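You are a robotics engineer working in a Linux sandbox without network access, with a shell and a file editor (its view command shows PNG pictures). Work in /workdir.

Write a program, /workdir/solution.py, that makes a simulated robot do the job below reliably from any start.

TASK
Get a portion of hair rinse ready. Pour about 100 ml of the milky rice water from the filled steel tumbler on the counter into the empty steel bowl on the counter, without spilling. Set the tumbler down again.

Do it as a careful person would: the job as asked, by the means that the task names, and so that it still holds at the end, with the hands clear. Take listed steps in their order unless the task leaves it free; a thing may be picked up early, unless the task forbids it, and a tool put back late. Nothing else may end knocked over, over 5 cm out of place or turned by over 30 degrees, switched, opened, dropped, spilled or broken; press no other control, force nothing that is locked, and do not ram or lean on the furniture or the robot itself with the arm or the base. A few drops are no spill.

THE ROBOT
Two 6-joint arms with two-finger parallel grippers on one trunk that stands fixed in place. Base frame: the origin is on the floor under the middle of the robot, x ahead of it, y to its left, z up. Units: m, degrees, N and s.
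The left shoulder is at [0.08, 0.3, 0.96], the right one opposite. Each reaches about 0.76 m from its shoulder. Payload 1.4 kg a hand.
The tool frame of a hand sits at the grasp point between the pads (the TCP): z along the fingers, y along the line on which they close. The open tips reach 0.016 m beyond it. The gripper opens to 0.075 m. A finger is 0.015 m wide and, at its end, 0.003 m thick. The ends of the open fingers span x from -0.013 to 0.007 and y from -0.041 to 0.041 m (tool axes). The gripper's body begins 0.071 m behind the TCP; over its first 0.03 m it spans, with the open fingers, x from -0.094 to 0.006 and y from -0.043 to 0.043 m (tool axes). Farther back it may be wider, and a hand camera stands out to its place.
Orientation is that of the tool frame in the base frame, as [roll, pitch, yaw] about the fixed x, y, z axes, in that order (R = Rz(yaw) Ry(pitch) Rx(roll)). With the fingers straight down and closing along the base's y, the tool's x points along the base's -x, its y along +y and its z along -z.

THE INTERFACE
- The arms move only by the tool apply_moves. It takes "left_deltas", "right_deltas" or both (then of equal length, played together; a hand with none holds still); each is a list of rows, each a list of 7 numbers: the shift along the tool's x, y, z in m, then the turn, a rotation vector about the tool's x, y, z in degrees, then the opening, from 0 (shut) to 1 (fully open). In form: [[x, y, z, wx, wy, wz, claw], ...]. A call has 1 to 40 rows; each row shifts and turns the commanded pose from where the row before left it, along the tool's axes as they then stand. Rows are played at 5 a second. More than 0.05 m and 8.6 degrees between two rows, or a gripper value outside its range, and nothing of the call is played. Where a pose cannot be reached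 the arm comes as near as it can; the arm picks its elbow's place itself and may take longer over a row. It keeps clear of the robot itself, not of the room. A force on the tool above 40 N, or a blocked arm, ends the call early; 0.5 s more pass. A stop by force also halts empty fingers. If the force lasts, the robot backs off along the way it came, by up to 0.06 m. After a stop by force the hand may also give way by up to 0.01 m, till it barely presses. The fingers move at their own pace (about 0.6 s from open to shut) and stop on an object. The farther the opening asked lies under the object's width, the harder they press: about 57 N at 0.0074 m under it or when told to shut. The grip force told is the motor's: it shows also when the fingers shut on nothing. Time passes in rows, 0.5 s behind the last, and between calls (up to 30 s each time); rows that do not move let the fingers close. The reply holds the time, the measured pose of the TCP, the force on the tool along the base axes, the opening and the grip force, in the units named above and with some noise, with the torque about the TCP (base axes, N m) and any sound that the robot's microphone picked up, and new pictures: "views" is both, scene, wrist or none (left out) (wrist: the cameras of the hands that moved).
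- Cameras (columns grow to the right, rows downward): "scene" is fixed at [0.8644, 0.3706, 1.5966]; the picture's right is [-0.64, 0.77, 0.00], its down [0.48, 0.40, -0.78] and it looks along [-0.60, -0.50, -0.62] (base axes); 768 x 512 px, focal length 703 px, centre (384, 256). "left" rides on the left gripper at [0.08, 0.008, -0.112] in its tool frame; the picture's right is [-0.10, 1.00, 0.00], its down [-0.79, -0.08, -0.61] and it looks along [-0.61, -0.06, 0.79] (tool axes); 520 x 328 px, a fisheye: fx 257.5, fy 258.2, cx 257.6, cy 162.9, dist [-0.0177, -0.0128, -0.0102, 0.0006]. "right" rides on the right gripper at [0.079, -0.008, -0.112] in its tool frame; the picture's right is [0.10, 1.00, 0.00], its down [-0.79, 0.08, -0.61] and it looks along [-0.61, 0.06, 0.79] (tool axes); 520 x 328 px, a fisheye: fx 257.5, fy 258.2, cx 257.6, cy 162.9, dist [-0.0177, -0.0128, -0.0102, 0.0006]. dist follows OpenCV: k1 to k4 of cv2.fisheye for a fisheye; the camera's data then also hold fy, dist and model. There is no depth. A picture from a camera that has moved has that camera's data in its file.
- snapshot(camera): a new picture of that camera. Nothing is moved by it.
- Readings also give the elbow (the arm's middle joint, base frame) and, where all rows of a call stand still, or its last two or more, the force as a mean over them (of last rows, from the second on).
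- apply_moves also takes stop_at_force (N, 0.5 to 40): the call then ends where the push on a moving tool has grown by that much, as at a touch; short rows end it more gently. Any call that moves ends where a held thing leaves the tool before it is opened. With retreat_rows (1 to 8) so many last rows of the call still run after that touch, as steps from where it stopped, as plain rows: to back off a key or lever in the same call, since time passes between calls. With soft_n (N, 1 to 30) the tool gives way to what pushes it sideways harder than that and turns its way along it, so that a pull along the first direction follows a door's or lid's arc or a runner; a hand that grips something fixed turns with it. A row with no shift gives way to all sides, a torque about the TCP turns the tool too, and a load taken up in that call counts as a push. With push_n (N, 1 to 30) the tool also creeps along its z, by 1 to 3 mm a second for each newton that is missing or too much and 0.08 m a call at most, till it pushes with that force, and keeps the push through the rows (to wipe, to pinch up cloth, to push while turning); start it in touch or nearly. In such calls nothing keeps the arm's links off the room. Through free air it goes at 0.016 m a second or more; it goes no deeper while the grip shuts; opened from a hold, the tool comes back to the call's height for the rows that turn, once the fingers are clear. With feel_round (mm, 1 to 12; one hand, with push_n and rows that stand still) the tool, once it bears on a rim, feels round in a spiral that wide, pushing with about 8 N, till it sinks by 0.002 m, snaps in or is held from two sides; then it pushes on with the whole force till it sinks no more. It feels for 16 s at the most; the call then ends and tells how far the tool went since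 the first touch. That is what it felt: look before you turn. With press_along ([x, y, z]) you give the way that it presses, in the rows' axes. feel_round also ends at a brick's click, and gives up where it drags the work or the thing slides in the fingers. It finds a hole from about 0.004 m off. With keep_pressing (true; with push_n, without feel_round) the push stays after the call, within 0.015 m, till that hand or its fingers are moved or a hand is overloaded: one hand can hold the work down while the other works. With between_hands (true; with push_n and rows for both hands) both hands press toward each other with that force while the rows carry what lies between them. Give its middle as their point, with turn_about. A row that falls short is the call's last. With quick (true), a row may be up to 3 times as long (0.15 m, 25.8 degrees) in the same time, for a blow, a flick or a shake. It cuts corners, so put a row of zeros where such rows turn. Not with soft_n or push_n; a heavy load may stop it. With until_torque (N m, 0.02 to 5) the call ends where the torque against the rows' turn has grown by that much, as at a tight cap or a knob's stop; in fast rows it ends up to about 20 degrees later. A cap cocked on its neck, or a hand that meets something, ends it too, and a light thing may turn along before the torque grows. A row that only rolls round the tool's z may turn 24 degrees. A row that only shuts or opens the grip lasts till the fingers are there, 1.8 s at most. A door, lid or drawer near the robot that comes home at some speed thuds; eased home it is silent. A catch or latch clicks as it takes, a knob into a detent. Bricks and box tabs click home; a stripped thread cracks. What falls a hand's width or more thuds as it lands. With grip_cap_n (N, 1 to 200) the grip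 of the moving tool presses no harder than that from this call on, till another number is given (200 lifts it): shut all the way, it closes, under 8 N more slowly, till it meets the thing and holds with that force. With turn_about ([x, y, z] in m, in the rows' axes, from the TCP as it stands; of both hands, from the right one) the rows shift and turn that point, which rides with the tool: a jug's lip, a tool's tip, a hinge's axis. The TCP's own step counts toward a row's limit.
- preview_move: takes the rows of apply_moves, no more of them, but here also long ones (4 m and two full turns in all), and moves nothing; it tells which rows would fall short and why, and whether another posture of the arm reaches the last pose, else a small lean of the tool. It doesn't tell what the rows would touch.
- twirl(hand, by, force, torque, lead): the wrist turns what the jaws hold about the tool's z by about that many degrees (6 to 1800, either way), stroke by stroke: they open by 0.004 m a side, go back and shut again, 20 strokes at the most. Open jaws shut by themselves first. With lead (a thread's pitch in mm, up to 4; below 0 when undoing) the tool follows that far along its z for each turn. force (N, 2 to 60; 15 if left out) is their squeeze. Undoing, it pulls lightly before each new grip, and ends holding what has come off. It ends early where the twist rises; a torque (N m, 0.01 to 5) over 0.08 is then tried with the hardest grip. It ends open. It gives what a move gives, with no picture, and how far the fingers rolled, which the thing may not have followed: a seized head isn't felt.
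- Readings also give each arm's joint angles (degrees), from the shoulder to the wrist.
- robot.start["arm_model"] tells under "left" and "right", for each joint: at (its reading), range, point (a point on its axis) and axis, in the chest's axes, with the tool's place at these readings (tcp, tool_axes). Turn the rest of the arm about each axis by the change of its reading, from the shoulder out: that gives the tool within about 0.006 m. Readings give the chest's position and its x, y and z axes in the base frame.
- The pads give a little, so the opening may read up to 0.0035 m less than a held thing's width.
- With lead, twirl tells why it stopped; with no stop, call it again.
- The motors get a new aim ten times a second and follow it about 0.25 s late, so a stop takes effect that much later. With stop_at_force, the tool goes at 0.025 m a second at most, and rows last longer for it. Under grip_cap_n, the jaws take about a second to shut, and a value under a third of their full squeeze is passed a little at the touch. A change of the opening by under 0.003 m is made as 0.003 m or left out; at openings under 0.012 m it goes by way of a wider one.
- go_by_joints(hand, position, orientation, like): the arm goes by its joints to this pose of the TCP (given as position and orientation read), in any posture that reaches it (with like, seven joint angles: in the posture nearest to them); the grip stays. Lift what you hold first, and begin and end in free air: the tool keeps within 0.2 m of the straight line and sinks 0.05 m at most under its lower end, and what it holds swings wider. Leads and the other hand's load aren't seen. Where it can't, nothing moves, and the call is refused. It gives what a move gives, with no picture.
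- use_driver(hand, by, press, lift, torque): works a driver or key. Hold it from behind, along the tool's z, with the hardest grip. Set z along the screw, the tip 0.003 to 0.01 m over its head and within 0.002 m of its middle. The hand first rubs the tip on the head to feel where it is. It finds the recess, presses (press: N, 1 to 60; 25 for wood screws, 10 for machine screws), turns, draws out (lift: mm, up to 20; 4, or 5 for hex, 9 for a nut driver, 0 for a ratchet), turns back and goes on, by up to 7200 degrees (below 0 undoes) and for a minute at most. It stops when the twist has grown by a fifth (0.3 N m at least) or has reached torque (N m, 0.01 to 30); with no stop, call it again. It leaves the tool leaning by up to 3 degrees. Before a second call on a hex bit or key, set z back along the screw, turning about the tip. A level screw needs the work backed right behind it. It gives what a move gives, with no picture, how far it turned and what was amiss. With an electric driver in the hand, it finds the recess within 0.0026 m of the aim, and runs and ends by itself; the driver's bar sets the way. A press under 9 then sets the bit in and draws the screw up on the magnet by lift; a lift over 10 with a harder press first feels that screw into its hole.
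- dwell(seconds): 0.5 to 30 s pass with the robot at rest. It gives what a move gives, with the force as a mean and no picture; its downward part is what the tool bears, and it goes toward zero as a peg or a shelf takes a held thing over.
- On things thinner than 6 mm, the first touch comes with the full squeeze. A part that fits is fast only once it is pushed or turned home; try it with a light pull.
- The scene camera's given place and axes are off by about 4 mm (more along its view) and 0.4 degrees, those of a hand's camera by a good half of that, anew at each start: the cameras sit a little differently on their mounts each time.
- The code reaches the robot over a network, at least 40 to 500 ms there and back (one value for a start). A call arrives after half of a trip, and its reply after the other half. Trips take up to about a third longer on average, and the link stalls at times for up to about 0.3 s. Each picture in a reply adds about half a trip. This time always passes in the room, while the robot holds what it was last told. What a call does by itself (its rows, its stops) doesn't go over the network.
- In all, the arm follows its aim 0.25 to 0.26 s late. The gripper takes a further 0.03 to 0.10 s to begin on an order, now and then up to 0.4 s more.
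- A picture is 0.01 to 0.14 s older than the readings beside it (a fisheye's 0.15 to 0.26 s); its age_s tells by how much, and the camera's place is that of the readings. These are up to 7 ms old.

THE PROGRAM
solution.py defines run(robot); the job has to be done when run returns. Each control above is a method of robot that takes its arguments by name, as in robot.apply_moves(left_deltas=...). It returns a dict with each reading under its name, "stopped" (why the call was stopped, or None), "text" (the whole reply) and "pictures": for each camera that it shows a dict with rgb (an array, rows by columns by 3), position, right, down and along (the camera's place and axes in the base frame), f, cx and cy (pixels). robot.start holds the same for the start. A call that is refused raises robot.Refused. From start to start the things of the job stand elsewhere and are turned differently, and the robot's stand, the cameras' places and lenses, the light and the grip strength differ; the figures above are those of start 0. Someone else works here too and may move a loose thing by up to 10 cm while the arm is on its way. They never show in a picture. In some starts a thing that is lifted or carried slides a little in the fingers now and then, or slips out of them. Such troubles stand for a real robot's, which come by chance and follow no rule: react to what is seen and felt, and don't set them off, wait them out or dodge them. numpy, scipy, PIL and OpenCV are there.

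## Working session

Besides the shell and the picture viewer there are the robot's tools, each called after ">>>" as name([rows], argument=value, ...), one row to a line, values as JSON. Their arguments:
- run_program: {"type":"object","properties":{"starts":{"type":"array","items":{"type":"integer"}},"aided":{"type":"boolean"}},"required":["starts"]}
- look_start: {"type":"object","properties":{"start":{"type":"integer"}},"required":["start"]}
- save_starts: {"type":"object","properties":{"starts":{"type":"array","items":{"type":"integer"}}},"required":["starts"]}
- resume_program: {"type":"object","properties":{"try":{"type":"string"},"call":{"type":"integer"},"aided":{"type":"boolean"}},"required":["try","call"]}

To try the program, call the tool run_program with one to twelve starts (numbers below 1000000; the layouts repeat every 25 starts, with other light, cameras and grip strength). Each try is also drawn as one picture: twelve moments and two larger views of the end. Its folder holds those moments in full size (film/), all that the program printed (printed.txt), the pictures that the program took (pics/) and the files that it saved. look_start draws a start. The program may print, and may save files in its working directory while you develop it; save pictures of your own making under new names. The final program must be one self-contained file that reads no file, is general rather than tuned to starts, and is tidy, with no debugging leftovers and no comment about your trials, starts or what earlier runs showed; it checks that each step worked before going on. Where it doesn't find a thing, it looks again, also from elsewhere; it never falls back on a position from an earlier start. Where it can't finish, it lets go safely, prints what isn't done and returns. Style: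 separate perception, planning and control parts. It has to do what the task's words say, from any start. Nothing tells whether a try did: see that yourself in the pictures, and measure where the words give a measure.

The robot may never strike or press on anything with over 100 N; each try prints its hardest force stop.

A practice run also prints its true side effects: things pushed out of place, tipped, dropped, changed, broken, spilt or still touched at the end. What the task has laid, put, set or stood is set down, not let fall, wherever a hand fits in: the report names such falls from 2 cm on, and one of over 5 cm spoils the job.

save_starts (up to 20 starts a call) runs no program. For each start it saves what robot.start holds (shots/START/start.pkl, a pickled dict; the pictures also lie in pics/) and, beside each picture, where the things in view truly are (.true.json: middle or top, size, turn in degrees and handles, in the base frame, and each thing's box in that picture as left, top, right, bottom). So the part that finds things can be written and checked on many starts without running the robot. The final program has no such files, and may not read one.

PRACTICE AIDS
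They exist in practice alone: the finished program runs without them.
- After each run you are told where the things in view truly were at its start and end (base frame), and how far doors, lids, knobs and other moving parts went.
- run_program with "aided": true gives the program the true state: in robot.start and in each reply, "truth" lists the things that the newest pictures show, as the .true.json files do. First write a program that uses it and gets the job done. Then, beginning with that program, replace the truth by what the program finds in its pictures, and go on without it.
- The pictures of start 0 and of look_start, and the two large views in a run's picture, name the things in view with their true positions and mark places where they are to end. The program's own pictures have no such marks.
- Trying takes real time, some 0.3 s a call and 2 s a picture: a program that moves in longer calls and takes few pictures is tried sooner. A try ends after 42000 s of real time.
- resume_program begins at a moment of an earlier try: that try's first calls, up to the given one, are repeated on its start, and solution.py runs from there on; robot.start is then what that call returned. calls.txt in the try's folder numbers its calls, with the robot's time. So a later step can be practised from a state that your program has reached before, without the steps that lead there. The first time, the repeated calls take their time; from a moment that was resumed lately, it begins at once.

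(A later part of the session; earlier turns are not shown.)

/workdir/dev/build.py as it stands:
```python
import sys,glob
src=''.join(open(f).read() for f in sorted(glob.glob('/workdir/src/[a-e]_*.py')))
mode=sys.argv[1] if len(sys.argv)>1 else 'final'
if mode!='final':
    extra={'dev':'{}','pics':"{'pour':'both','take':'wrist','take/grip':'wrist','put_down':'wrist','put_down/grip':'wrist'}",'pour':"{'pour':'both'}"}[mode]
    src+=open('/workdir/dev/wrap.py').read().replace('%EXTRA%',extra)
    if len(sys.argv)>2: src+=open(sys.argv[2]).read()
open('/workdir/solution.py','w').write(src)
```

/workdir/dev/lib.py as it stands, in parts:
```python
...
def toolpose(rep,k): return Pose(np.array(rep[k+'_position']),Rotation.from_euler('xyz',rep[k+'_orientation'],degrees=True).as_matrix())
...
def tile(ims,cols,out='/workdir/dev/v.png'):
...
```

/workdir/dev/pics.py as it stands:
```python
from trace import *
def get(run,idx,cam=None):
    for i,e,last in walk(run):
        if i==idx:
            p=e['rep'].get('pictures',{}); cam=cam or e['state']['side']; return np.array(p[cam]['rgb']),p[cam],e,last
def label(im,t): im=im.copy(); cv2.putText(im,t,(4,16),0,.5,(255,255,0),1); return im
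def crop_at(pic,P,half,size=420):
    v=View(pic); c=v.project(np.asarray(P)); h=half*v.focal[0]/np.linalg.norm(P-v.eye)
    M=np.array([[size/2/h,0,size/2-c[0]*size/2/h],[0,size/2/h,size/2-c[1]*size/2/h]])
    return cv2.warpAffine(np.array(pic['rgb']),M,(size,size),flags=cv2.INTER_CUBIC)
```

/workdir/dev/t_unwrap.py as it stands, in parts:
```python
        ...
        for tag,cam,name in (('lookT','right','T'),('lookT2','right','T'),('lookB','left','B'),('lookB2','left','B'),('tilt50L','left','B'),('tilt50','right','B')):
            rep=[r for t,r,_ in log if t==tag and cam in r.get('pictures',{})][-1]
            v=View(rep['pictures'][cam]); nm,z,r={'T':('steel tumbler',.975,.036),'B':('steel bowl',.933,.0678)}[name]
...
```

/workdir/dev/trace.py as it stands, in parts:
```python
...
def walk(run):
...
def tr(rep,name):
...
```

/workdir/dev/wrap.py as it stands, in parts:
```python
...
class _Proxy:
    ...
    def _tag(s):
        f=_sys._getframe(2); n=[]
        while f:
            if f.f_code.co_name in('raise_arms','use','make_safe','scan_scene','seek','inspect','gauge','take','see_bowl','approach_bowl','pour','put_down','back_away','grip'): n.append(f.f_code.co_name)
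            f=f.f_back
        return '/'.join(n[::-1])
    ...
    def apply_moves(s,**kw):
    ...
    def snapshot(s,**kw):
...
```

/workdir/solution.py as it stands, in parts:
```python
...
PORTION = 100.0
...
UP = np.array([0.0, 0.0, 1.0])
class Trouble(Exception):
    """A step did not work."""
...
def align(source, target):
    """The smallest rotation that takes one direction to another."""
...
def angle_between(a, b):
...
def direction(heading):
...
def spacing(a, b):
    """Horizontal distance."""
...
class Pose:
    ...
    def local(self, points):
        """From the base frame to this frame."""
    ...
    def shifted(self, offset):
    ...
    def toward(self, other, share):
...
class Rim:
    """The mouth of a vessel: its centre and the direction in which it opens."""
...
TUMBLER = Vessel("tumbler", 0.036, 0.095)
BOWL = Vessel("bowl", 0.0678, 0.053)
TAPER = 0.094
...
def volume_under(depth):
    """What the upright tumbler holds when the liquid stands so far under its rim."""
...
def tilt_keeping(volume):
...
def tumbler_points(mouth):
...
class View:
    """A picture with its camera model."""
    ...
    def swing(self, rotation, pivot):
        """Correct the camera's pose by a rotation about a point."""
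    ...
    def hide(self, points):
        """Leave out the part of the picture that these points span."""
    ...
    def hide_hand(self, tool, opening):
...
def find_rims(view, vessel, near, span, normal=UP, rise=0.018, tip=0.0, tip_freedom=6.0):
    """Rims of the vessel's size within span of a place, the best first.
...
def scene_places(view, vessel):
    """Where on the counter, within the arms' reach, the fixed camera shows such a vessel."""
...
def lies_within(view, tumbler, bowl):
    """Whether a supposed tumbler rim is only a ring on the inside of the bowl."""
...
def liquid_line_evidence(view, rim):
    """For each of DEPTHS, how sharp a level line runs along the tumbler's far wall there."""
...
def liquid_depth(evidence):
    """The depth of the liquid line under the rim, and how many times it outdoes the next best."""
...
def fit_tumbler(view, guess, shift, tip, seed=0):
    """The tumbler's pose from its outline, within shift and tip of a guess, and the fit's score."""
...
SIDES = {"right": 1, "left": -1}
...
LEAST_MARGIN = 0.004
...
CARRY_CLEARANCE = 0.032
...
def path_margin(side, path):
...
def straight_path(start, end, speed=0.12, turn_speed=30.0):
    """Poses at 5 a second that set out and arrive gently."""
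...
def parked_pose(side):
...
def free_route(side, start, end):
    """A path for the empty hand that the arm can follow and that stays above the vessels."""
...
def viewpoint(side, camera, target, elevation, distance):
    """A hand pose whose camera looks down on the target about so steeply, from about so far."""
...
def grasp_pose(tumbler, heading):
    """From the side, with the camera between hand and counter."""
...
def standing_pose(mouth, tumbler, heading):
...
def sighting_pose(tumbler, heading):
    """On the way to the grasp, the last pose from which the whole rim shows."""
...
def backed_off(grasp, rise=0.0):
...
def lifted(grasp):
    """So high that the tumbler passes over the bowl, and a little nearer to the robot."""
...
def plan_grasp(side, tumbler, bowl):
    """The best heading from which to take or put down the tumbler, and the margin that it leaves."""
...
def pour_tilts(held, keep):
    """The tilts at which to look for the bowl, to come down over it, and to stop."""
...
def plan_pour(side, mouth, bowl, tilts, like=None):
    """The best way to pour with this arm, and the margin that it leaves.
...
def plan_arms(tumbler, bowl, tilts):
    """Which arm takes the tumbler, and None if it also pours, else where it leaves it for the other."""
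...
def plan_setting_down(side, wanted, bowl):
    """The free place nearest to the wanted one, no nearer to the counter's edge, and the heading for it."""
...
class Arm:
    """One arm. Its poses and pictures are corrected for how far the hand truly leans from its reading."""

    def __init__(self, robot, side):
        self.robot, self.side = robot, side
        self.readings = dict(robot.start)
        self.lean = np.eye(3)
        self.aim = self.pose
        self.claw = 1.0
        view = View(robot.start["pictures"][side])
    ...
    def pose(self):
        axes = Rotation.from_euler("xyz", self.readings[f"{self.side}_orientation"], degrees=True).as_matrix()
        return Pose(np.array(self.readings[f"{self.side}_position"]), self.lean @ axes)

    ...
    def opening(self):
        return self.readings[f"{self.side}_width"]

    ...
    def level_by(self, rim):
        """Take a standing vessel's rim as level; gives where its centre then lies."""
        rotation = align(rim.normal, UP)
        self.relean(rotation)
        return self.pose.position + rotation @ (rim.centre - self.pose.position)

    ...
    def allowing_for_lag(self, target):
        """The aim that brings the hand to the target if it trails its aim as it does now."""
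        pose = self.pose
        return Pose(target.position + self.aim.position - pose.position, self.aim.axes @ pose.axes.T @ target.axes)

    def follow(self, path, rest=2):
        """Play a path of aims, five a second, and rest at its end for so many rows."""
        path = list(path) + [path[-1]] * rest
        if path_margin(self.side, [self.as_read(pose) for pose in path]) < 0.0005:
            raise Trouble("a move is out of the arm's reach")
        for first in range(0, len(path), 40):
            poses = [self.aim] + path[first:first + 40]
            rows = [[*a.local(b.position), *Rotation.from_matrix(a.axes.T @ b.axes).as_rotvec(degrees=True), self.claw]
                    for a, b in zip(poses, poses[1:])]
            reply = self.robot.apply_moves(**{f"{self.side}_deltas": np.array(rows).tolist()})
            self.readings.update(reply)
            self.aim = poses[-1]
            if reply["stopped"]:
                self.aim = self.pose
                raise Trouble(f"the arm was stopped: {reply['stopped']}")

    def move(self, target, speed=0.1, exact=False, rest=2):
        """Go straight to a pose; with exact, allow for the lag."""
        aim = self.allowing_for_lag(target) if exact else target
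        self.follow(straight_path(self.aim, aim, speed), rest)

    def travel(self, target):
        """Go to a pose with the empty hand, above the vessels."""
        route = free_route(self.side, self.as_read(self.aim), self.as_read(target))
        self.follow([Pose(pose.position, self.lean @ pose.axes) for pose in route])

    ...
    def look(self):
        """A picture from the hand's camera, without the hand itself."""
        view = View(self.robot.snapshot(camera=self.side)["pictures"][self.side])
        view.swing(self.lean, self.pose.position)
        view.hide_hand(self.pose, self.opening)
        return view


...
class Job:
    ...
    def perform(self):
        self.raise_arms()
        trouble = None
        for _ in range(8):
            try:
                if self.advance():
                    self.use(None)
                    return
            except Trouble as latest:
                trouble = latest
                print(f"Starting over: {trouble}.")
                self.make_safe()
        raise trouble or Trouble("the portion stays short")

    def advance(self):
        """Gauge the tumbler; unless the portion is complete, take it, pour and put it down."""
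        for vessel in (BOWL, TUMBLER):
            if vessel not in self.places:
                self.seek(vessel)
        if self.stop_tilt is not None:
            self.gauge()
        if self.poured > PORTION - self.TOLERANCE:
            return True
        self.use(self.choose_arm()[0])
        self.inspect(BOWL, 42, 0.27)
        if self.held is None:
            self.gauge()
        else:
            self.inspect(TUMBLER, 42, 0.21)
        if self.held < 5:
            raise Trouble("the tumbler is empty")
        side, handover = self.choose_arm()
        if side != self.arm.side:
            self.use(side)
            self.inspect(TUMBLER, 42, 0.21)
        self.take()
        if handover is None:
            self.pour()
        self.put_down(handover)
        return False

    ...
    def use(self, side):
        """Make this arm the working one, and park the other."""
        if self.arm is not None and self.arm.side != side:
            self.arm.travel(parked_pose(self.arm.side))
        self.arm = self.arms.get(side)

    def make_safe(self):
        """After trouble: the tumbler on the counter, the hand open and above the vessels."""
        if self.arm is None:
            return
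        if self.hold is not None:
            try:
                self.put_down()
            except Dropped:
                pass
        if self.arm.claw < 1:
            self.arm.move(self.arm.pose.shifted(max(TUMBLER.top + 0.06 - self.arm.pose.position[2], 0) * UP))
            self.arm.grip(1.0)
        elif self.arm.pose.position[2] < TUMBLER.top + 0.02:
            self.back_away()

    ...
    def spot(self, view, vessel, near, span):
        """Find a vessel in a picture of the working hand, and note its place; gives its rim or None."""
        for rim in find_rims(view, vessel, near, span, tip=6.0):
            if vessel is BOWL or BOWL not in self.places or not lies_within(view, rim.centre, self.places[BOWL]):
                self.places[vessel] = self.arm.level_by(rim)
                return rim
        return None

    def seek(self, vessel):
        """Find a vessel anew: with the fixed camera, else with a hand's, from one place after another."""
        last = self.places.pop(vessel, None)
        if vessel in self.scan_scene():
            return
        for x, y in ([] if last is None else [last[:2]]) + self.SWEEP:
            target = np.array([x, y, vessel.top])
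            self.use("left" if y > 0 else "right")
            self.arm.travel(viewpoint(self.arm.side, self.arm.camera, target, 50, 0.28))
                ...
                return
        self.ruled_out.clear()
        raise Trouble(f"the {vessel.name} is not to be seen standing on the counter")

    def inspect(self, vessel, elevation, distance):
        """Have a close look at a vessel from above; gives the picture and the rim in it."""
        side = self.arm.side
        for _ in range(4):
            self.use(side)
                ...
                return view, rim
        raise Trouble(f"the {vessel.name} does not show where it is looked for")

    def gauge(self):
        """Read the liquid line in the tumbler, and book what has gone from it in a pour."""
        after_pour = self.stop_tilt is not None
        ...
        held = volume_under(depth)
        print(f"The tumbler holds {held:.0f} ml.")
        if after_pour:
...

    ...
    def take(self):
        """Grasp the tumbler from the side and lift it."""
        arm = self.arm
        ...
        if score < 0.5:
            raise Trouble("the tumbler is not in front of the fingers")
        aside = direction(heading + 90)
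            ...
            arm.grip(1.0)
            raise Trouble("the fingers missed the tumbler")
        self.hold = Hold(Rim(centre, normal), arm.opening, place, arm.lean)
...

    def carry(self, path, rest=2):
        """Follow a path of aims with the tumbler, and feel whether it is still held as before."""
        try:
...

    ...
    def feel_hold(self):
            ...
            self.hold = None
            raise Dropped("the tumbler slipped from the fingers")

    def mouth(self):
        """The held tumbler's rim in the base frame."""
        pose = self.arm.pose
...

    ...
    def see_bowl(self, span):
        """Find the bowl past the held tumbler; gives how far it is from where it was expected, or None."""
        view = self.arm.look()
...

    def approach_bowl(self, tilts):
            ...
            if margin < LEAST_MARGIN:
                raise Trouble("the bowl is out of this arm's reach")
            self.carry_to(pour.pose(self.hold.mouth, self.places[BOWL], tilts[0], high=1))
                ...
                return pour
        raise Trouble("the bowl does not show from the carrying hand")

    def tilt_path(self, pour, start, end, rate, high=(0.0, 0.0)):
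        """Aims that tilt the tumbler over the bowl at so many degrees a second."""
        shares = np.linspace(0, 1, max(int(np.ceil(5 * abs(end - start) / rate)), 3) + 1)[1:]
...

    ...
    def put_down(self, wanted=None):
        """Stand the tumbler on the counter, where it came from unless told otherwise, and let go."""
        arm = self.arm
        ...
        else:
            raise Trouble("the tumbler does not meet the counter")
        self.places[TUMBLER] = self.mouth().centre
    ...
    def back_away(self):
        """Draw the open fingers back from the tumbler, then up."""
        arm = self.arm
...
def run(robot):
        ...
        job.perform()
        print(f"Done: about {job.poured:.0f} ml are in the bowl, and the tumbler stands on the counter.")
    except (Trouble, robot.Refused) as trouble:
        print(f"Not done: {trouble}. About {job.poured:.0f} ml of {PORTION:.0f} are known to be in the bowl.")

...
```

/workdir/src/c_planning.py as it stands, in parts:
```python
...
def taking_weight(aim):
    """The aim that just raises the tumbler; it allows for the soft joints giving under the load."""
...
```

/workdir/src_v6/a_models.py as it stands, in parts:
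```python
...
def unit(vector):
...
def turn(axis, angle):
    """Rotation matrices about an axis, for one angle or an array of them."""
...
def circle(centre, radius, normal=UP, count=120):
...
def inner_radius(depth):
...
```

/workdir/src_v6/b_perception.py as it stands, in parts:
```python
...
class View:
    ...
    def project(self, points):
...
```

```bash
cd /workdir; cat > src/d_control.py <<'EOF'
# ======================================================================================
# Control
# ======================================================================================

class Arm:
    """One arm. Its poses and pictures are corrected for how far the hand truly leans from its reading."""

    def __init__(self, robot, side):
        self.robot, self.side = robot, side
        self.readings = dict(robot.start)
        self.lean = np.eye(3)
        self.aim = self.pose
        self.claw = 1.0
        view = View(robot.start["pictures"][side])
        self.camera = Pose(self.aim.local(view.eye), self.aim.axes.T @ view.axes)

    @property
    def pose(self):
        axes = Rotation.from_euler("xyz", self.readings[f"{self.side}_orientation"], degrees=True).as_matrix()
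        return Pose(np.array(self.readings[f"{self.side}_position"]), self.lean @ axes)

    @property
    def opening(self):
        return self.readings[f"{self.side}_width"]

    def relean(self, rotation):
        self.lean = rotation @ self.lean
        self.aim = Pose(self.aim.position, rotation @ self.aim.axes)

    def level_by(self, rim):
        """Take a standing vessel's rim as level; gives where its centre then lies."""
        rotation = align(rim.normal, UP)
        self.relean(rotation)
        return self.pose.position + rotation @ (rim.centre - self.pose.position)

    def as_read(self, pose):
        return Pose(pose.position, self.lean.T @ pose.axes)

    def allowing_for_lag(self, target):
        """The aim that brings the hand to the target if it trails its aim as it does now."""
        pose = self.pose
        return Pose(target.position + self.aim.position - pose.position, self.aim.axes @ pose.axes.T @ target.axes)

    def follow(self, path, rest=2):
        """Play a path of aims, five a second, and rest at its end for so many rows."""
        margin = path_margin(self.side, [self.as_read(pose) for pose in path])
        if margin < min(0.0005, path_margin(self.side, [self.as_read(self.aim)]) - 0.002):
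            raise Trouble("a move is out of the arm's reach")
        path = list(path) + [path[-1]] * rest
        for first in range(0, len(path), 40):
            poses = [self.aim] + path[first:first + 40]
            rows = [[*a.local(b.position), *Rotation.from_matrix(a.axes.T @ b.axes).as_rotvec(degrees=True), self.claw]
                    for a, b in zip(poses, poses[1:])]
            try:
                reply = self.robot.apply_moves(**{f"{self.side}_deltas": np.array(rows).tolist()})
            except self.robot.Refused as refusal:
                raise Trouble(f"a move was refused: {refusal}") from refusal
            self.readings.update(reply)
            self.aim = poses[-1]
            if reply["stopped"]:
                self.aim = self.pose
                raise Trouble(f"the arm was stopped: {reply['stopped']}")

    def move(self, target, speed=0.1, exact=False, rest=2):
        """Go straight to a pose; with exact, allow for the lag."""
        aim = self.allowing_for_lag(target) if exact else target
        self.follow(straight_path(self.aim, aim, speed), rest)

    def rise_to(self, height):
        if self.pose.position[2] < height:
            self.move(self.aim.shifted((height - self.pose.position[2]) * UP), rest=0)

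    def travel(self, target):
        """Go to a pose with the empty hand, above the vessels."""
        route = free_route(self.side, self.as_read(self.aim), self.as_read(target))
        self.follow([Pose(pose.position, self.lean @ pose.axes) for pose in route])

    def grip(self, claw):
        self.claw = claw
        self.follow([self.aim], rest=5)

    def look(self):
        """A picture from the hand's camera, without the hand itself."""
        view = View(self.robot.snapshot(camera=self.side)["pictures"][self.side])
        view.swing(self.lean, self.pose.position)
        view.hide_hand(self.pose, self.opening)
        return view


@dataclass
class Hold:
    """How the tumbler lies in the hand, where it was taken from and how the hand leant there."""
    mouth: Rim
    opening: float
    home: np.ndarray
    lean: np.ndarray


class Job:
    TOLERANCE = 8.0
    SWEEP = [(0.5, 0.1), (0.5, -0.15), (0.5, 0.3), (0.5, -0.38), (0.64, 0.1), (0.64, -0.15)]

    def __init__(self, robot):
        self.robot = robot
        self.arms = {side: Arm(robot, side) for side in SIDES}
        self.arm = None
        self.places = {}
        self.scene_sights = {}
        self.ruled_out = []
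        self.hold = None
        self.held = None
        self.poured = 0.0
        self.stop_tilt = None
        self.extra_tilt = 0.7

    # ---- the job as a whole ----

    def perform(self):
        for side, arm in self.arms.items():
            arm.rise_to(TUMBLER.top + 0.015)
            arm.travel(parked_pose(side))
        trouble = None
        for _ in range(10):
            try:
                if self.advance():
                    self.use(None)
                    return
            except Trouble as latest:
                trouble = latest
                print(f"A step failed: {trouble}.")
                self.make_safe()
        self.use(None)
        raise trouble or Trouble("the portion stays short")

    def advance(self):
        """Gauge the tumbler; unless the portion is complete, take it, pour and put it down."""
        for vessel in (BOWL, TUMBLER):
            if vessel not in self.places:
                self.seek(vessel)
        if self.stop_tilt is not None:
            self.gauge()
        if self.poured > PORTION - self.TOLERANCE:
            return True
        self.use(self.choose_arm()[0])
        self.inspect(BOWL, 42, 0.27)
        if self.held is None:
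            self.gauge()
        else:
            self.inspect(TUMBLER, 42, 0.21)
        if self.held < 5:
            raise Trouble("the tumbler is empty")
        side, handover = self.choose_arm()
        if side != self.arm.side:
            self.use(side)
            self.inspect(TUMBLER, 42, 0.21)
        self.take()
        if handover is None:
            self.pour()
        self.put_down(handover)
        return False

    def tilts(self):
        held = 150.0 if self.held is None else self.held
        look, low, stop = pour_tilts(held, max(held - PORTION + self.poured, 0))
        return look, low, stop + self.extra_tilt

    def choose_arm(self):
        return plan_arms(self.places[TUMBLER], self.places[BOWL], self.tilts())

    def use(self, side):
        """Make this arm the working one, and park the other."""
        if self.arm is not None and self.arm.side != side:
            self.arm.travel(parked_pose(self.arm.side))
        self.arm = self.arms.get(side)

    def make_safe(self):
        """After trouble: the tumbler on the counter, the hand open and above the vessels."""
        for _ in range(4):
            try:
                if self.hold is not None:
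                    self.put_down()
                elif self.arm is not None and self.arm.claw < 1:
                    self.arm.rise_to(TUMBLER.top + 0.06)
                    self.arm.grip(1.0)
                elif self.arm is not None and self.arm.pose.position[2] < TUMBLER.top + 0.02:
                    self.back_away()
                return
            except Trouble as trouble:
                print(f"Getting clear failed: {trouble}.")
        raise Trouble("the hand cannot get clear")

    # ---- finding and gauging ----

    def scan_scene(self):
        """Where the fixed camera shows the vessels."""
        view = View(self.robot.snapshot(camera="scene")["pictures"]["scene"])
        shown = {}
        for vessel in (BOWL, TUMBLER):
            for place in scene_places(view, vessel):
                if any(other == vessel and spacing(place, sight) < 0.02 for other, sight in self.ruled_out):
                    continue
                if BOWL not in shown or not lies_within(view, place, shown[BOWL]):
                    shown[vessel] = place
                    break
        return shown

    def bowl_has_moved(self):
        """Whether the fixed camera shows the bowl at a new place, which is then noted."""
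        sight = self.scan_scene().get(BOWL)
        if sight is None:
            return False
        known = (self.places[BOWL], self.scene_sights.get(BOWL, self.places[BOWL]))
        self.scene_sights[BOWL] = sight
        if min(spacing(sight, place) for place in known) < 0.012:
            return False
        self.places[BOWL] = sight
        return True

    def spot(self, view, vessel, near, span):
        """Find a vessel in a picture of the working hand, and note its place; gives its rim or None."""
        for rim in find_rims(view, vessel, near, span, tip=6.0):
            if vessel is BOWL or BOWL not in self.places or not lies_within(view, rim.centre, self.places[BOWL]):
                self.places[vessel] = self.arm.level_by(rim)
                return rim
        return None

    def seek(self, vessel):
        """Find a vessel anew: with the fixed camera, else with a hand's, from one place after another."""
        last = self.places.pop(vessel, None)
        for x, y in ([] if last is None else [last[:2]]) + self.SWEEP:
            shown = self.scan_scene()
            if vessel in shown:
                self.places[vessel] = self.scene_sights[vessel] = shown[vessel]
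                return
            target = np.array([x, y, vessel.top])
            self.use("left" if y > 0 else "right")
            self.arm.travel(viewpoint(self.arm.side, self.arm.camera, target, 50, 0.28))
            if self.spot(self.arm.look(), vessel, target, 0.15):
                return
        self.ruled_out.clear()
        raise Trouble(f"the {vessel.name} is not to be seen standing on the counter")

    def inspect(self, vessel, elevation, distance):
        """Have a close look at a vessel from above; gives the picture and the rim in it."""
        side = self.arm.side
        for _ in range(4):
            self.use(side)
            expected = self.places[vessel]
            target = np.r_[expected[:2], vessel.top]
            self.arm.travel(viewpoint(side, self.arm.camera, target, elevation, distance))
            view = self.arm.look()
            rim = self.spot(view, vessel, target, 0.045) or self.spot(view, vessel, target, 0.13)
            if rim is None:
                self.ruled_out.append((vessel, expected))
                self.seek(vessel)
            elif spacing(self.places[vessel], expected) < 0.035:
                return view, rim
        raise Trouble(f"the {vessel.name} does not show where it is looked for")

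    def gauge(self):
        """Read the liquid line in the tumbler, and book what has gone from it in a pour."""
        after_pour = self.stop_tilt is not None
        deep_views = [(66, 0.17), (58, 0.16), (72, 0.19), (62, 0.15)]
        shallow_views = [(42, 0.21), (54, 0.17), (47, 0.16), (62, 0.17)]
        evidence = 0.0
        for count, (elevation, distance) in enumerate(deep_views if after_pour or self.poured else shallow_views, 1):
            evidence = evidence + liquid_line_evidence(*self.inspect(TUMBLER, elevation, distance))
            depth, distinctness = liquid_depth(evidence)
            if count >= 2 and distinctness > 1.6:
                break
        held = volume_under(depth)
        print(f"The tumbler holds {held:.0f} ml.")
        if after_pour:
            self.poured += max(self.held - held, 0)
            self.extra_tilt = float(np.clip(self.stop_tilt - tilt_keeping(held), -2, 6))
            self.stop_tilt = None
        self.held = held

    # ---- handling the tumbler ----

    def take(self):
        """Grasp the tumbler from the side and lift it."""
        arm = self.arm
        heading, _ = plan_grasp(arm.side, self.places[TUMBLER], self.places[BOWL])
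        arm.travel(sighting_pose(self.places[TUMBLER], heading))
        if not self.spot(arm.look(), TUMBLER, self.places[TUMBLER], 0.025):
            raise Trouble("the tumbler is no longer where it was")
        if self.bowl_has_moved():
            raise Trouble("the bowl is no longer where it was")
        place = self.places[TUMBLER]
        grasp = grasp_pose(place, heading)
        arm.follow(straight_path(arm.aim, backed_off(grasp, 0.07)) +
                   straight_path(backed_off(grasp, 0.07), backed_off(grasp, 0.008)))
        seen, score = fit_tumbler(arm.look(), Rim(place, UP), 0.008, 1.0)
        if score < 0.5:
            raise Trouble("the tumbler is not in front of the fingers")
        aside = direction(heading + 90)
        place = place + aside * ((seen.centre - place) @ aside)
        grasp = grasp_pose(place, heading)
        for share in (0.25, 0.55, 0.8):
            arm.move(backed_off(grasp).toward(grasp, share), 0.05, exact=True, rest=0)
        arm.move(grasp, 0.05, exact=True)
        mouth = Rim(arm.pose.local(place) * [1, 0, 1], UP @ arm.pose.axes)
        arm.grip(0.0)
        if not 0.054 < arm.opening < 0.068:
            arm.grip(1.0)
            raise Trouble("the fingers missed the tumbler")
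        self.hold = Hold(mouth, arm.opening, place, arm.lean)
        self.carry(straight_path(arm.aim, taking_weight(arm.aim), 0.05))
        self.carry_to(lifted(arm.side, grasp), 0.07)

    def carry(self, path, rest=2):
        """Follow a path of aims with the tumbler, and feel whether it is still held as before."""
        try:
            self.arm.follow(path, rest)
        finally:
            self.feel_hold()

    def carry_to(self, target, speed=0.1, rest=2):
        self.carry(straight_path(self.arm.aim, self.arm.allowing_for_lag(target), speed, 22.0), rest)

    def feel_hold(self):
        """Notice a loss of the tumbler, or a slide: its taper then changes the opening."""
        hold, opening = self.hold, self.arm.opening
        if opening < 0.045:
            self.hold = None
            if self.stop_tilt is None:
                self.held = None
            raise Trouble("the tumbler slipped from the fingers")
        if abs(opening - hold.opening) > 0.0005:
            slide = (hold.opening - opening) / (4 * TAPER)
            hold.mouth = Rim(hold.mouth.centre + slide * hold.mouth.normal, hold.mouth.normal)
            hold.opening = opening

    def mouth(self):
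        """The held tumbler's rim in the base frame."""
        pose = self.arm.pose
        return Rim(pose.carry(self.hold.mouth.centre), pose.axes @ self.hold.mouth.normal)

    def tilt(self):
        return angle_between(self.mouth().normal, UP)

    def see_bowl(self, span):
        """Find the bowl past the held tumbler; gives how far it is from where it was expected, or None."""
        view = self.arm.look()
        view.hide(tumbler_points(self.mouth()))
        expected = self.places[BOWL]
        rims = find_rims(view, BOWL, expected, span, tip=3.0, tip_freedom=1.5)
        if not rims:
            return None
        pivot = self.arm.pose.position
        place = pivot + align(rims[0].normal, UP) @ (rims[0].centre - pivot)
        place[2] = max(place[2], self.hold.home[2] - TUMBLER.height + BOWL.height)
        self.places[BOWL] = place
        return spacing(place, expected)

    def pouring_pose(self, pour, tilt, high=0.0):
        return pour.pose(self.hold.mouth, self.places[BOWL], tilt, high)

    def approach_bowl(self, tilts):
        """Bring the tumbler over the bowl by the hand's camera, tilted short of pouring; gives the way to pour."""
        look, low, _ = tilts
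        pour = None
        for high in (1.0, 1.0, 1.3, 1.0, 1.3):
            pour, margin = plan_pour(self.arm.side, self.hold.mouth, self.places[BOWL], tilts, pour)
            if margin < LEAST_MARGIN:
                raise Trouble("the bowl is out of this arm's reach")
            self.carry_to(self.pouring_pose(pour, look, high))
            offset = self.see_bowl(0.04)
            if offset is None:
                offset = self.see_bowl(0.13)
            if offset is None:
                self.bowl_has_moved()
            elif offset < 0.025:
                self.carry_to(self.pouring_pose(pour, low, 0.6), 0.05)
                if self.see_bowl(0.02) is not None:
                    return pour
                self.carry_to(self.pouring_pose(pour, look, high), 0.05, rest=0)
        raise Trouble("the bowl does not show from the carrying hand")

    def tilt_path(self, pour, start, end, rate):
        """Aims that tilt the tumbler over the bowl at so many degrees a second."""
        tilts = np.linspace(start, end, max(int(np.ceil(5 * abs(end - start) / rate)), 3) + 1)[1:]
        return [self.arm.allowing_for_lag(self.pouring_pose(pour, tilt)) for tilt in tilts]

    def pour(self):
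        """Tilt the tumbler till it can hold no more than is to stay in it, let it drain and right it."""
        tilts = look, low, stop = self.tilts()
        pour = self.approach_bowl(tilts)
        self.carry_to(self.pouring_pose(pour, low, 0.15), 0.05, rest=0)
        self.carry_to(self.pouring_pose(pour, low), 0.03, rest=0)
        self.stop_tilt = low
        try:
            nearly = max(stop - 5, low + 2)
            self.carry(self.tilt_path(pour, low, nearly, 6.0), rest=0)
            self.carry(self.tilt_path(pour, nearly, stop, 4.0), rest=5)
            if self.tilt() < stop - 0.6:
                self.carry(self.tilt_path(pour, self.tilt(), stop, 2.0), rest=3)
            self.carry([self.arm.aim], rest=4)
        finally:
            if self.hold is not None:
                self.stop_tilt = self.tilt()
                back = self.tilt_path(pour, self.stop_tilt, min(low, self.stop_tilt - 20), 15.0)
                self.carry([pose.shifted(min(0.004 * count, 0.018) * UP) for count, pose in enumerate(back, 1)], rest=7)
        self.carry_to(self.pouring_pose(pour, look, 1.0), 0.06)
        if self.see_bowl(0.03) is None and self.bowl_has_moved():
            print("The bowl was moved around the time of pouring; some of the portion may have missed it.")

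    def put_down(self, wanted=None):
        """Stand the tumbler on the counter, where it came from unless told otherwise, and let go."""
        arm = self.arm
        arm.relean(self.hold.lean @ arm.lean.T)
        spot, heading = plan_setting_down(arm.side, self.hold.home if wanted is None else wanted, self.places[BOWL])
        if spacing(self.mouth().centre, spot) > 0.03:
            rise = BOWL.top + CARRY_CLEARANCE - tumbler_points(self.mouth())[:, 2].min()
            if rise > 0.015:
                self.carry_to(arm.pose.shifted(rise * UP), rest=0)
            self.carry_to(lifted(arm.side, standing_pose(self.hold.mouth, spot, heading)), rest=0)
        for height, speed in ((0.035, 0.07), (0.012, 0.04)):
            self.carry_to(standing_pose(self.hold.mouth, spot + height * UP, heading), speed, rest=1)
        self.lower_onto_counter()
        self.places[TUMBLER] = self.mouth().centre
        self.hold = None
        arm.grip(1.0)
        self.back_away()

    def lower_onto_counter(self):
        """Lower the aim step by step till the hand stops following it, then ease off."""
        arm = self.arm
        heights = [arm.pose.position[2]]
        while len(heights) < 3 or heights[-3] - heights[-1] > 0.0025:
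            if len(heights) > 12:
                raise Trouble("the tumbler does not meet the counter")
            self.carry([arm.aim.shifted(-step * UP) for step in (0.002, 0.004)], rest=1)
            heights.append(arm.pose.position[2])
        self.carry([arm.aim.shifted(step * UP) for step in (0.003, 0.006)], rest=0)

    def back_away(self):
        """Draw the open fingers back from the tumbler, then up."""
        arm = self.arm
        behind = backed_off(arm.aim, 0.015)
        above = behind.shifted(max(TUMBLER.top + 0.065 - behind.position[2], 0) * UP)
        arm.follow(straight_path(arm.aim, behind, 0.06) + straight_path(behind, above), rest=0)


def run(robot):
    job = Job(robot)
    try:
        job.perform()
        print(f"Done: about {job.poured:.0f} ml are in the bowl, and the tumbler stands on the counter.")
    except Trouble as trouble:
        print(f"Not done: {trouble}. About {job.poured:.0f} ml of {PORTION:.0f} are known to be in the bowl.")
EOF
sed -i "s/'raise_arms',/'bowl_has_moved','lower_onto_counter',/" dev/wrap.py
python3 dev/build.py pour; python3 -c "import ast;ast.parse(open('solution.py').read())"; cat dev/t_unwrap.py
```

```text
import sys,pickle,numpy as np,cv2
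sys.path.insert(0,'dev')
from per import *
np.set_printoptions(precision=4,suppress=True,linewidth=200)
def truth(rep,name): return [t for t in rep['truth'] if t['name']==name][0]
def unwrap(v,c,n,prof,ds,N=240):
    P=np.stack([ring(c-n*d,prof(d),N,n) for d in ds])
    to=v.pos-P; t=((c-P)@n)/(to@n); X=P+to*t[...,None]
    vis=np.linalg.norm(X-c,axis=-1)<prof(0)-.001
    uv=v.project(P); I=np.stack([v.sample(v.rgb[...,k].astype(float),uv) for k in range(3)],-1)
    I[~vis]=0
    k=np.argmax(vis.sum(0)*1.0+1e-3*np.linalg.norm(P[0]-v.pos,axis=1)*1000)
    return np.roll(I,N//2-k,1)
if __name__=='__main__':
    rows=[]
    for run in ('005_start0','005_start20','005_start3'):
        log=pickle.load(open(f'runs/{run}/log.pkl','rb')); ims=[]
        for tag,cam,name in (('lookT','right','T'),('lookT2','right','T'),('lookB','left','B'),('lookB2','left','B'),('tilt50L','left','B'),('tilt50','right','B')):
            rep=[r for t,r,_ in log if t==tag and cam in r.get('pictures',{})][-1]
            v=View(rep['pictures'][cam]); nm,z,r={'T':('steel tumbler',.975,.036),'B':('steel bowl',.933,.0678)}[name]
            c=truth(rep,nm)['centre']
            cand=find_rim(v,z,r,(c[0]-.04,c[0]+.04,c[1]-.04,c[1]+.04),(-6,-3,0,3,6))
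            c2,n,sup,med=fit_rim(v,cand[0][1],r); print(run,tag,c2,n,round(sup,2),round(med,2),'elev',np.degrees(np.arcsin((v.pos-c2)@n/np.linalg.norm(v.pos-c2))).round(1),np.linalg.norm(v.pos-c2).round(3))
            prof=(lambda d:.0247+.094*(.095-d)) if name=='T' else (lambda d:.064-.014*d/.052)
            ims.append(unwrap(v,c2,n,prof,np.arange(0,.1,.00025),300))
        rows.append(np.hstack(ims))
    im=np.vstack(rows).astype(np.uint8)
    for k in range(0,im.shape[0],40): im[k,::300]=255; im[k,1::300]=255; im[k,2::300]=255
    cv2.imwrite('dev/v.png',im[...,::-1])
```

>>> run_program(starts=[0,5,6,7,8,9], aided=true)

```text
start 0: the program ran to its end; ended at 110 s after 52 calls; force stops 0; side effects: none; picture: runs/007_start0/film.png
truly, at the start (base frame, m): steel tumbler middle [0.466, -0.148, 0.928], turned 159.0 degrees; steel bowl middle [0.431, 0.015, 0.906], turned 110.0 degrees; top drawer unit drawer middle [0.602, -0.225, 0.755], slid to 0.0 (shut 0.0, open 0.475); second drawer unit drawer middle [0.602, -0.225, 0.605], slid to 0.0 (shut 0.0, open 0.475); right pot cupboard door middle [0.404, 0.251, 0.475], turned to 0.0 degrees (shut 0.0, open 94.0); kitchen scale tare button middle [0.656, 0.557, 0.899], slid to -0.0 (shut 0.0, open 0.002)
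truly, at the end (base frame, m): steel tumbler middle [0.473, -0.145, 0.928], turned 158.0 degrees; steel bowl middle [0.431, 0.015, 0.906], turned 110.0 degrees; kitchen scale tare button middle [0.656, 0.557, 0.899], slid to -0.0 (shut 0.0, open 0.002)
truly, parts that move: top drawer unit drawer slides from 0 (shut) to 475 (open) mm: 0 at the start, 0 to 0 on the way, 0 at the end; second drawer unit drawer slides from 0 (shut) to 475 (open) mm: 0 at the start, 0 to 0 on the way, 0 at the end; right pot cupboard door turns from 0 (shut) to 94 (open) degrees: 0 at the start, 0 to 0 on the way, 0 at the end; kitchen scale tare button slides from 0 (shut) to 2 (open) mm: -0 at the start, -0 to -0 on the way, -0 at the end
The tumbler holds 137 ml.
The tumbler holds 43 ml.
Done: about 94 ml are in the bowl, and the tumbler stands on the counter.

start 5: the program ran to its end; ended at 109 s after 52 calls; force stops 0; side effects: none; picture: runs/007_start5/film.png
truly, at the start (base frame, m): steel tumbler middle [0.444, -0.19, 0.928], turned 73.0 degrees; steel bowl middle [0.564, -0.008, 0.906], turned 154.0 degrees; top drawer unit drawer middle [0.552, -0.275, 0.755], slid to 0.0 (shut 0.0, open 0.475); second drawer unit drawer middle [0.552, -0.275, 0.605], slid to 0.0 (shut 0.0, open 0.475); kitchen scale tare button middle [0.606, 0.507, 0.899], slid to -0.0 (shut 0.0, open 0.002); right pot cupboard door middle [0.354, 0.201, 0.475], turned to 0.0 degrees (shut 0.0, open 94.0)
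truly, at the end (base frame, m): steel tumbler middle [0.449, -0.189, 0.928], turned 84.0 degrees; steel bowl middle [0.564, -0.008, 0.906], turned 154.0 degrees; kitchen scale tare button middle [0.606, 0.507, 0.899], slid to -0.0 (shut 0.0, open 0.002)
truly, parts that move: top drawer unit drawer slides from 0 (shut) to 475 (open) mm: 0 at the start, 0 to 0 on the way, 0 at the end; second drawer unit drawer slides from 0 (shut) to 475 (open) mm: 0 at the start, 0 to 0 on the way, 0 at the end; kitchen scale tare button slides from 0 (shut) to 2 (open) mm: -0 at the start, -0 to -0 on the way, -0 at the end; right pot cupboard door turns from 0 (shut) to 94 (open) degrees: 0 at the start, 0 to 0 on the way, 0 at the end
The tumbler holds 146 ml.
The tumbler holds 51 ml.
Done: about 95 ml are in the bowl, and the tumbler stands on the counter.

start 6: the program ran to its end; ended at 170 s after 80 calls; force stops 0; side effects: none; picture: runs/007_start6/film.png
truly, at the start (base frame, m): steel tumbler middle [0.594, -0.1, 0.928], turned 119.0 degrees; steel bowl middle [0.604, 0.122, 0.906], turned -86.0 degrees; top drawer unit drawer middle [0.752, -0.125, 0.755], slid to 0.0 (shut 0.0, open 0.475); right pot cupboard door middle [0.554, 0.351, 0.475], turned to 0.0 degrees (shut 0.0, open 94.0)
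truly, at the end (base frame, m): steel tumbler middle [0.605, -0.043, 0.928], turned 125.0 degrees; steel bowl middle [0.604, 0.122, 0.906], turned -86.0 degrees
truly, parts that move: top drawer unit drawer slides from 0 (shut) to 475 (open) mm: 0 at the start, 0 to 0 on the way, 0 at the end; right pot cupboard door turns from 0 (shut) to 94 (open) degrees: 0 at the start, 0 to 0 on the way, 0 at the end; second drawer unit drawer slides from 0 (shut) to 475 (open) mm: 0 at the start, 0 to 0 on the way, 0 at the end
The tumbler holds 146 ml.
The tumbler holds 36 ml.
Done: about 110 ml are in the bowl, and the tumbler stands on the counter.

start 7: the program ran to its end; ended at 182 s after 82 calls; force stops 0; side effects: none; picture: runs/007_start7/film.png
truly, at the start (base frame, m): steel tumbler middle [0.518, -0.184, 0.928], turned -175.0 degrees; steel bowl middle [0.571, 0.171, 0.906], turned -42.0 degrees; top drawer unit drawer middle [0.702, -0.375, 0.755], slid to 0.0 (shut 0.0, open 0.475); kitchen scale tare button middle [0.756, 0.407, 0.899], slid to -0.0 (shut 0.0, open 0.002); second drawer unit drawer middle [0.702, -0.375, 0.605], slid to 0.0 (shut 0.0, open 0.475)
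truly, at the end (base frame, m): steel tumbler middle [0.532, -0.121, 0.928], turned -170.0 degrees; steel bowl middle [0.571, 0.171, 0.906], turned -42.0 degrees
truly, parts that move: top drawer unit drawer slides from 0 (shut) to 475 (open) mm: 0 at the start, 0 to 0 on the way, 0 at the end; kitchen scale tare button slides from 0 (shut) to 2 (open) mm: -0 at the start, -0 to -0 on the way, -0 at the end; second drawer unit drawer slides from 0 (shut) to 475 (open) mm: 0 at the start, 0 to 0 on the way, 0 at the end
The tumbler holds 138 ml.
The tumbler holds 39 ml.
Done: about 100 ml are in the bowl, and the tumbler stands on the counter.

start 8: the program ran to its end; ended at 116 s after 50 calls; force stops 0; side effects: none; picture: runs/007_start8/film.png
truly, at the start (base frame, m): steel tumbler middle [0.575, -0.099, 0.928], turned -92.0 degrees; steel bowl middle [0.595, 0.049, 0.906], turned -119.0 degrees; top drawer unit drawer middle [0.752, -0.325, 0.755], slid to 0.0 (shut 0.0, open 0.475); kitchen scale tare button middle [0.806, 0.457, 0.899], slid to -0.0 (shut 0.0, open 0.002)
truly, at the end (base frame, m): steel tumbler middle [0.588, -0.101, 0.928], turned -92.0 degrees; steel bowl middle [0.595, 0.049, 0.906], turned -119.0 degrees
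truly, parts that move: top drawer unit drawer slides from 0 (shut) to 475 (open) mm: 0 at the start, 0 to 0 on the way, 0 at the end; kitchen scale tare button slides from 0 (shut) to 2 (open) mm: -0 at the start, -0 to -0 on the way, -0 at the end; second drawer unit drawer slides from 0 (shut) to 475 (open) mm: 0 at the start, 0 to 0 on the way, 0 at the end
The tumbler holds 147 ml.
The tumbler holds 36 ml.
Done: about 111 ml are in the bowl, and the tumbler stands on the counter.

start 9: the program ran to its end; ended at 117 s after 52 calls; force stops 0; side effects: none; picture: runs/007_start9/film.png
truly, at the start (base frame, m): steel tumbler middle [0.473, -0.17, 0.928], turned -162.0 degrees; steel bowl middle [0.395, 0.213, 0.906], turned -105.0 degrees; top drawer unit drawer middle [0.552, -0.225, 0.755], slid to 0.0 (shut 0.0, open 0.475); kitchen scale tare button middle [0.606, 0.557, 0.899], slid to -0.0 (shut 0.0, open 0.002); second drawer unit drawer middle [0.552, -0.225, 0.605], slid to 0.0 (shut 0.0, open 0.475); right pot cupboard door middle [0.354, 0.251, 0.475], turned to 0.0 degrees (shut 0.0, open 94.0)
truly, at the end (base frame, m): steel tumbler middle [0.48, -0.168, 0.928], turned -163.0 degrees; steel bowl middle [0.395, 0.213, 0.906], turned -105.0 degrees; kitchen scale tare button middle [0.606, 0.557, 0.899], slid to -0.0 (shut 0.0, open 0.002)
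truly, parts that move: top drawer unit drawer slides from 0 (shut) to 475 (open) mm: 0 at the start, 0 to 0 on the way, 0 at the end; kitchen scale tare button slides from 0 (shut) to 2 (open) mm: -0 at the start, -0 to -0 on the way, -0 at the end; second drawer unit drawer slides from 0 (shut) to 475 (open) mm: 0 at the start, 0 to 0 on the way, 0 at the end; right pot cupboard door turns from 0 (shut) to 94 (open) degrees: 0 at the start, 0 to 0 on the way, 0 at the end
The tumbler holds 137 ml.
The tumbler holds 28 ml.
Done: about 109 ml are in the bowl, and the tumbler stands on the counter.
```

```bash
cd /workdir/dev; cat > t_sum.py <<'EOF'
from trace import *
import re,os
for d in sorted(sum((glob.glob('/workdir/runs/'+a) for a in sys.argv[1:]),[])):
    run=os.path.basename(d); txt=open(d+'/printed.txt').read(); H=[float(x) for x in re.findall(r'holds (\d+)',txt)]
    L=list(walk(run)); o=f'{run} held {H}'
    ws=[]; best=None
    for i,e,l in L:
        st=e.get('state')
        if not st or st.get('mouth') is None or e['kind']!='move': continue
        k=st['side']; P=toolpose(l,k); P=Pose(P.position,st['lean']@P.axes); n=P.axes@st['mouth'][1]; t=tr(e['rep'],'tumbler')
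        w=round(l[k+'_width']*1000,1)
        if not ws or abs(w-ws[-1])>.25: ws.append(w)
        if e['tag']=='pour' and (best is None or angle_between(n,UP)>=best[0]-.05):
            b=tr(e['rep'],'bowl'); rel=None
            if t and b: rel=((np.array(t['centre'])-(P.carry(st['mouth'][0])-n*.0475))-(np.r_[b['centre'][:2],.933]-st['places']['bowl']))*1000
            best=(angle_between(n,UP),t and t['tilt'],k,rel,st['held'])
    if best:
        o+=f" {best[2][0]} aim {tilt_keeping(best[4]-100)+.7:.1f} read {best[0]:.1f} true {best[1]} geo(H) {tilt_keeping(H[-1]):.1f} rel {None if best[3] is None else best[3].round()}"
    print(o,ws,[x for x in txt.splitlines() if 'fail' in x or 'Not done' in x or 'Error' in x or 'moved' in x])
EOF
python3 t_sum.py '006*' '007*'
```

```text
006_start0 held [137.0, 41.0] r aim 70.5 read 70.4 true 70 geo(H) 68.8 rel [ 5.  1. -0.] [64.4, 75.1] []
006_start1 held [133.0, 32.0] l aim 71.6 read 71.3 true 72 geo(H) 71.0 rel [-1.  1. -8.] [61.7, 75.0] []
006_start2 held [145.0, 44.0] l aim 68.6 read 68.5 true 69 geo(H) 68.1 rel [ 6. -9.  3.] [61.5, 0.0, 62.0, 75.0, 61.2, 60.2, 58.7, 74.7] []
007_start0 held [137.0, 43.0] r aim 70.5 read 70.6 true 70 geo(H) 68.4 rel [ 5.  1. -2.] [64.4] []
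007_start5 held [146.0, 51.0] r aim 68.4 read 68.6 true 68 geo(H) 66.5 rel [ 0. -2. -8.] [62.2] []
007_start6 held [146.0, 36.0] l aim 68.3 read 68.9 true 70 geo(H) 70.0 rel [ 0. -1.  2.] [62.7, 63.6] []
007_start7 held [138.0, 39.0] l aim 70.1 read 69.8 true 71 geo(H) 69.3 rel [  3.   1. -11.] [64.8, 62.6, 60.5, 58.8, 58.4, 57.4, 56.3] []
007_start8 held [147.0, 36.0] r aim 68.1 read 67.9 true 70 geo(H) 70.0 rel [12.  3. -4.] [63.8, 62.1, 60.5] []
007_start9 held [137.0, 28.0] r aim 70.5 read 70.6 true 75 geo(H) 72.1 rel [-3.  2.  4.] [63.2] []
```

```bash
cd /workdir/dev; cat > t_gauge.py <<'EOF'
from pics import *
import os
def gauges(run):
    """yield (index, view, rim, group) for each gauge picture"""
    L=list(walk(run)); grp=0; prev=False
    for n,(i,e,l) in enumerate(L):
        g=e['tag'].startswith('gauge')
        if g and not prev: grp+=1
        prev=g
        if e['tag']=='gauge/inspect' and e['kind']=='snap':
            st=e['state']; k=st['side']; P=toolpose(l,k); P=Pose(P.position,st['lean']@P.axes)
            v=View(e['rep']['pictures'][k]); v.swing(st['lean'],P.position); v.hide_hand(P,l[k+'_width']); v.rgb=np.array(e['rep']['pictures'][k]['rgb'])
            tg=np.r_[st['places']['tumbler'][:2],.975]
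            r=find_rims(v,TUMBLER,tg,.045,tip=6.) or find_rims(v,TUMBLER,tg,.13,tip=6.)
            if r: yield i,v,r[0],grp
if __name__=='__main__':
    rows=[]
    for d in sorted(sum((glob.glob('/workdir/runs/'+a) for a in sys.argv[1:]),[])):
        run=os.path.basename(d); ims=[]; tot={}; o=run
        for i,v,r,g in gauges(run):
            ev=liquid_line_evidence(v,r); dd,q=liquid_depth(ev); tot[g]=tot.get(g,0)+ev; D,Q=liquid_depth(tot[g])
            el=np.degrees(np.arcsin(unit(v.eye-r.centre)@r.normal))
            o+=f' | g{g} e{el:.0f} {dd*1000:.1f}({q:.1f})>{D*1000:.1f}({Q:.1f})'
            c=v.project(r.centre); h=.046*v.focal[0]/np.linalg.norm(r.centre-v.eye); S=240
            M=np.array([[S/2/h,0,S/2-c[0]*S/2/h],[0,S/2/h,S/2-c[1]*S/2/h]]); im=cv2.warpAffine(v.rgb,M,(S,S),flags=cv2.INTER_CUBIC)
            to=v.eye-r.centre; away=-unit(to-(to@r.normal)*r.normal)
            for u in v.project(r.centre-dd*r.normal+inner_radius(dd)*(turn(r.normal,np.array([-50.,-25,25,50]))@away)): cv2.circle(im,tuple((M@[*u,1]).round().astype(int).tolist()),1,(255,0,0),-1)
            ims.append(label(im,f'{run[4:]} g{g} {dd*1000:.1f}'))
        print(o); ims=ims[:7]
        rows+=ims+[np.zeros_like(ims[0])]*(7-len(ims))
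    tile(rows,7)
EOF
python3 t_gauge.py '007*'
```

```text
007_start0 | g1 e41 36.4(1.4)>36.4(1.4) | g1 e53 36.4(3.5)>36.4(2.1) | g2 e63 72.9(1.6)>72.9(1.6) | g2 e54 73.4(2.7)>73.1(2.0)
007_start5 | g1 e43 33.4(2.3)>33.4(2.3) | g1 e56 33.4(3.1)>33.4(3.2) | g2 e65 71.4(1.6)>71.4(1.6) | g2 e58 69.9(2.2)>69.9(1.8)
007_start6 | g1 e33 33.4(3.3)>33.4(3.3) | g1 e45 33.1(5.4)>33.1(3.5) | g2 e63 76.1(1.9)>76.1(1.9) | g2 e60 77.9(1.9)>76.4(1.8)
007_start7 | g1 e38 36.4(2.4)>36.4(2.4) | g1 e47 35.4(2.3)>35.9(3.1) | g2 e60 75.1(2.2)>75.1(2.2) | g2 e59 75.1(2.9)>75.1(2.7)
007_start8 | g1 e35 32.9(2.2)>32.9(2.2) | g1 e52 33.1(2.9)>32.9(3.6) | g2 e63 73.1(1.8)>73.1(1.8) | g2 e59 78.9(1.6)>76.4(1.9)
007_start9 | g1 e39 36.6(1.9)>36.6(1.9) | g1 e51 36.4(4.5)>36.4(3.6) | g2 e57 79.1(2.6)>79.1(2.6) | g2 e51 81.1(2.9)>79.9(2.0)
```

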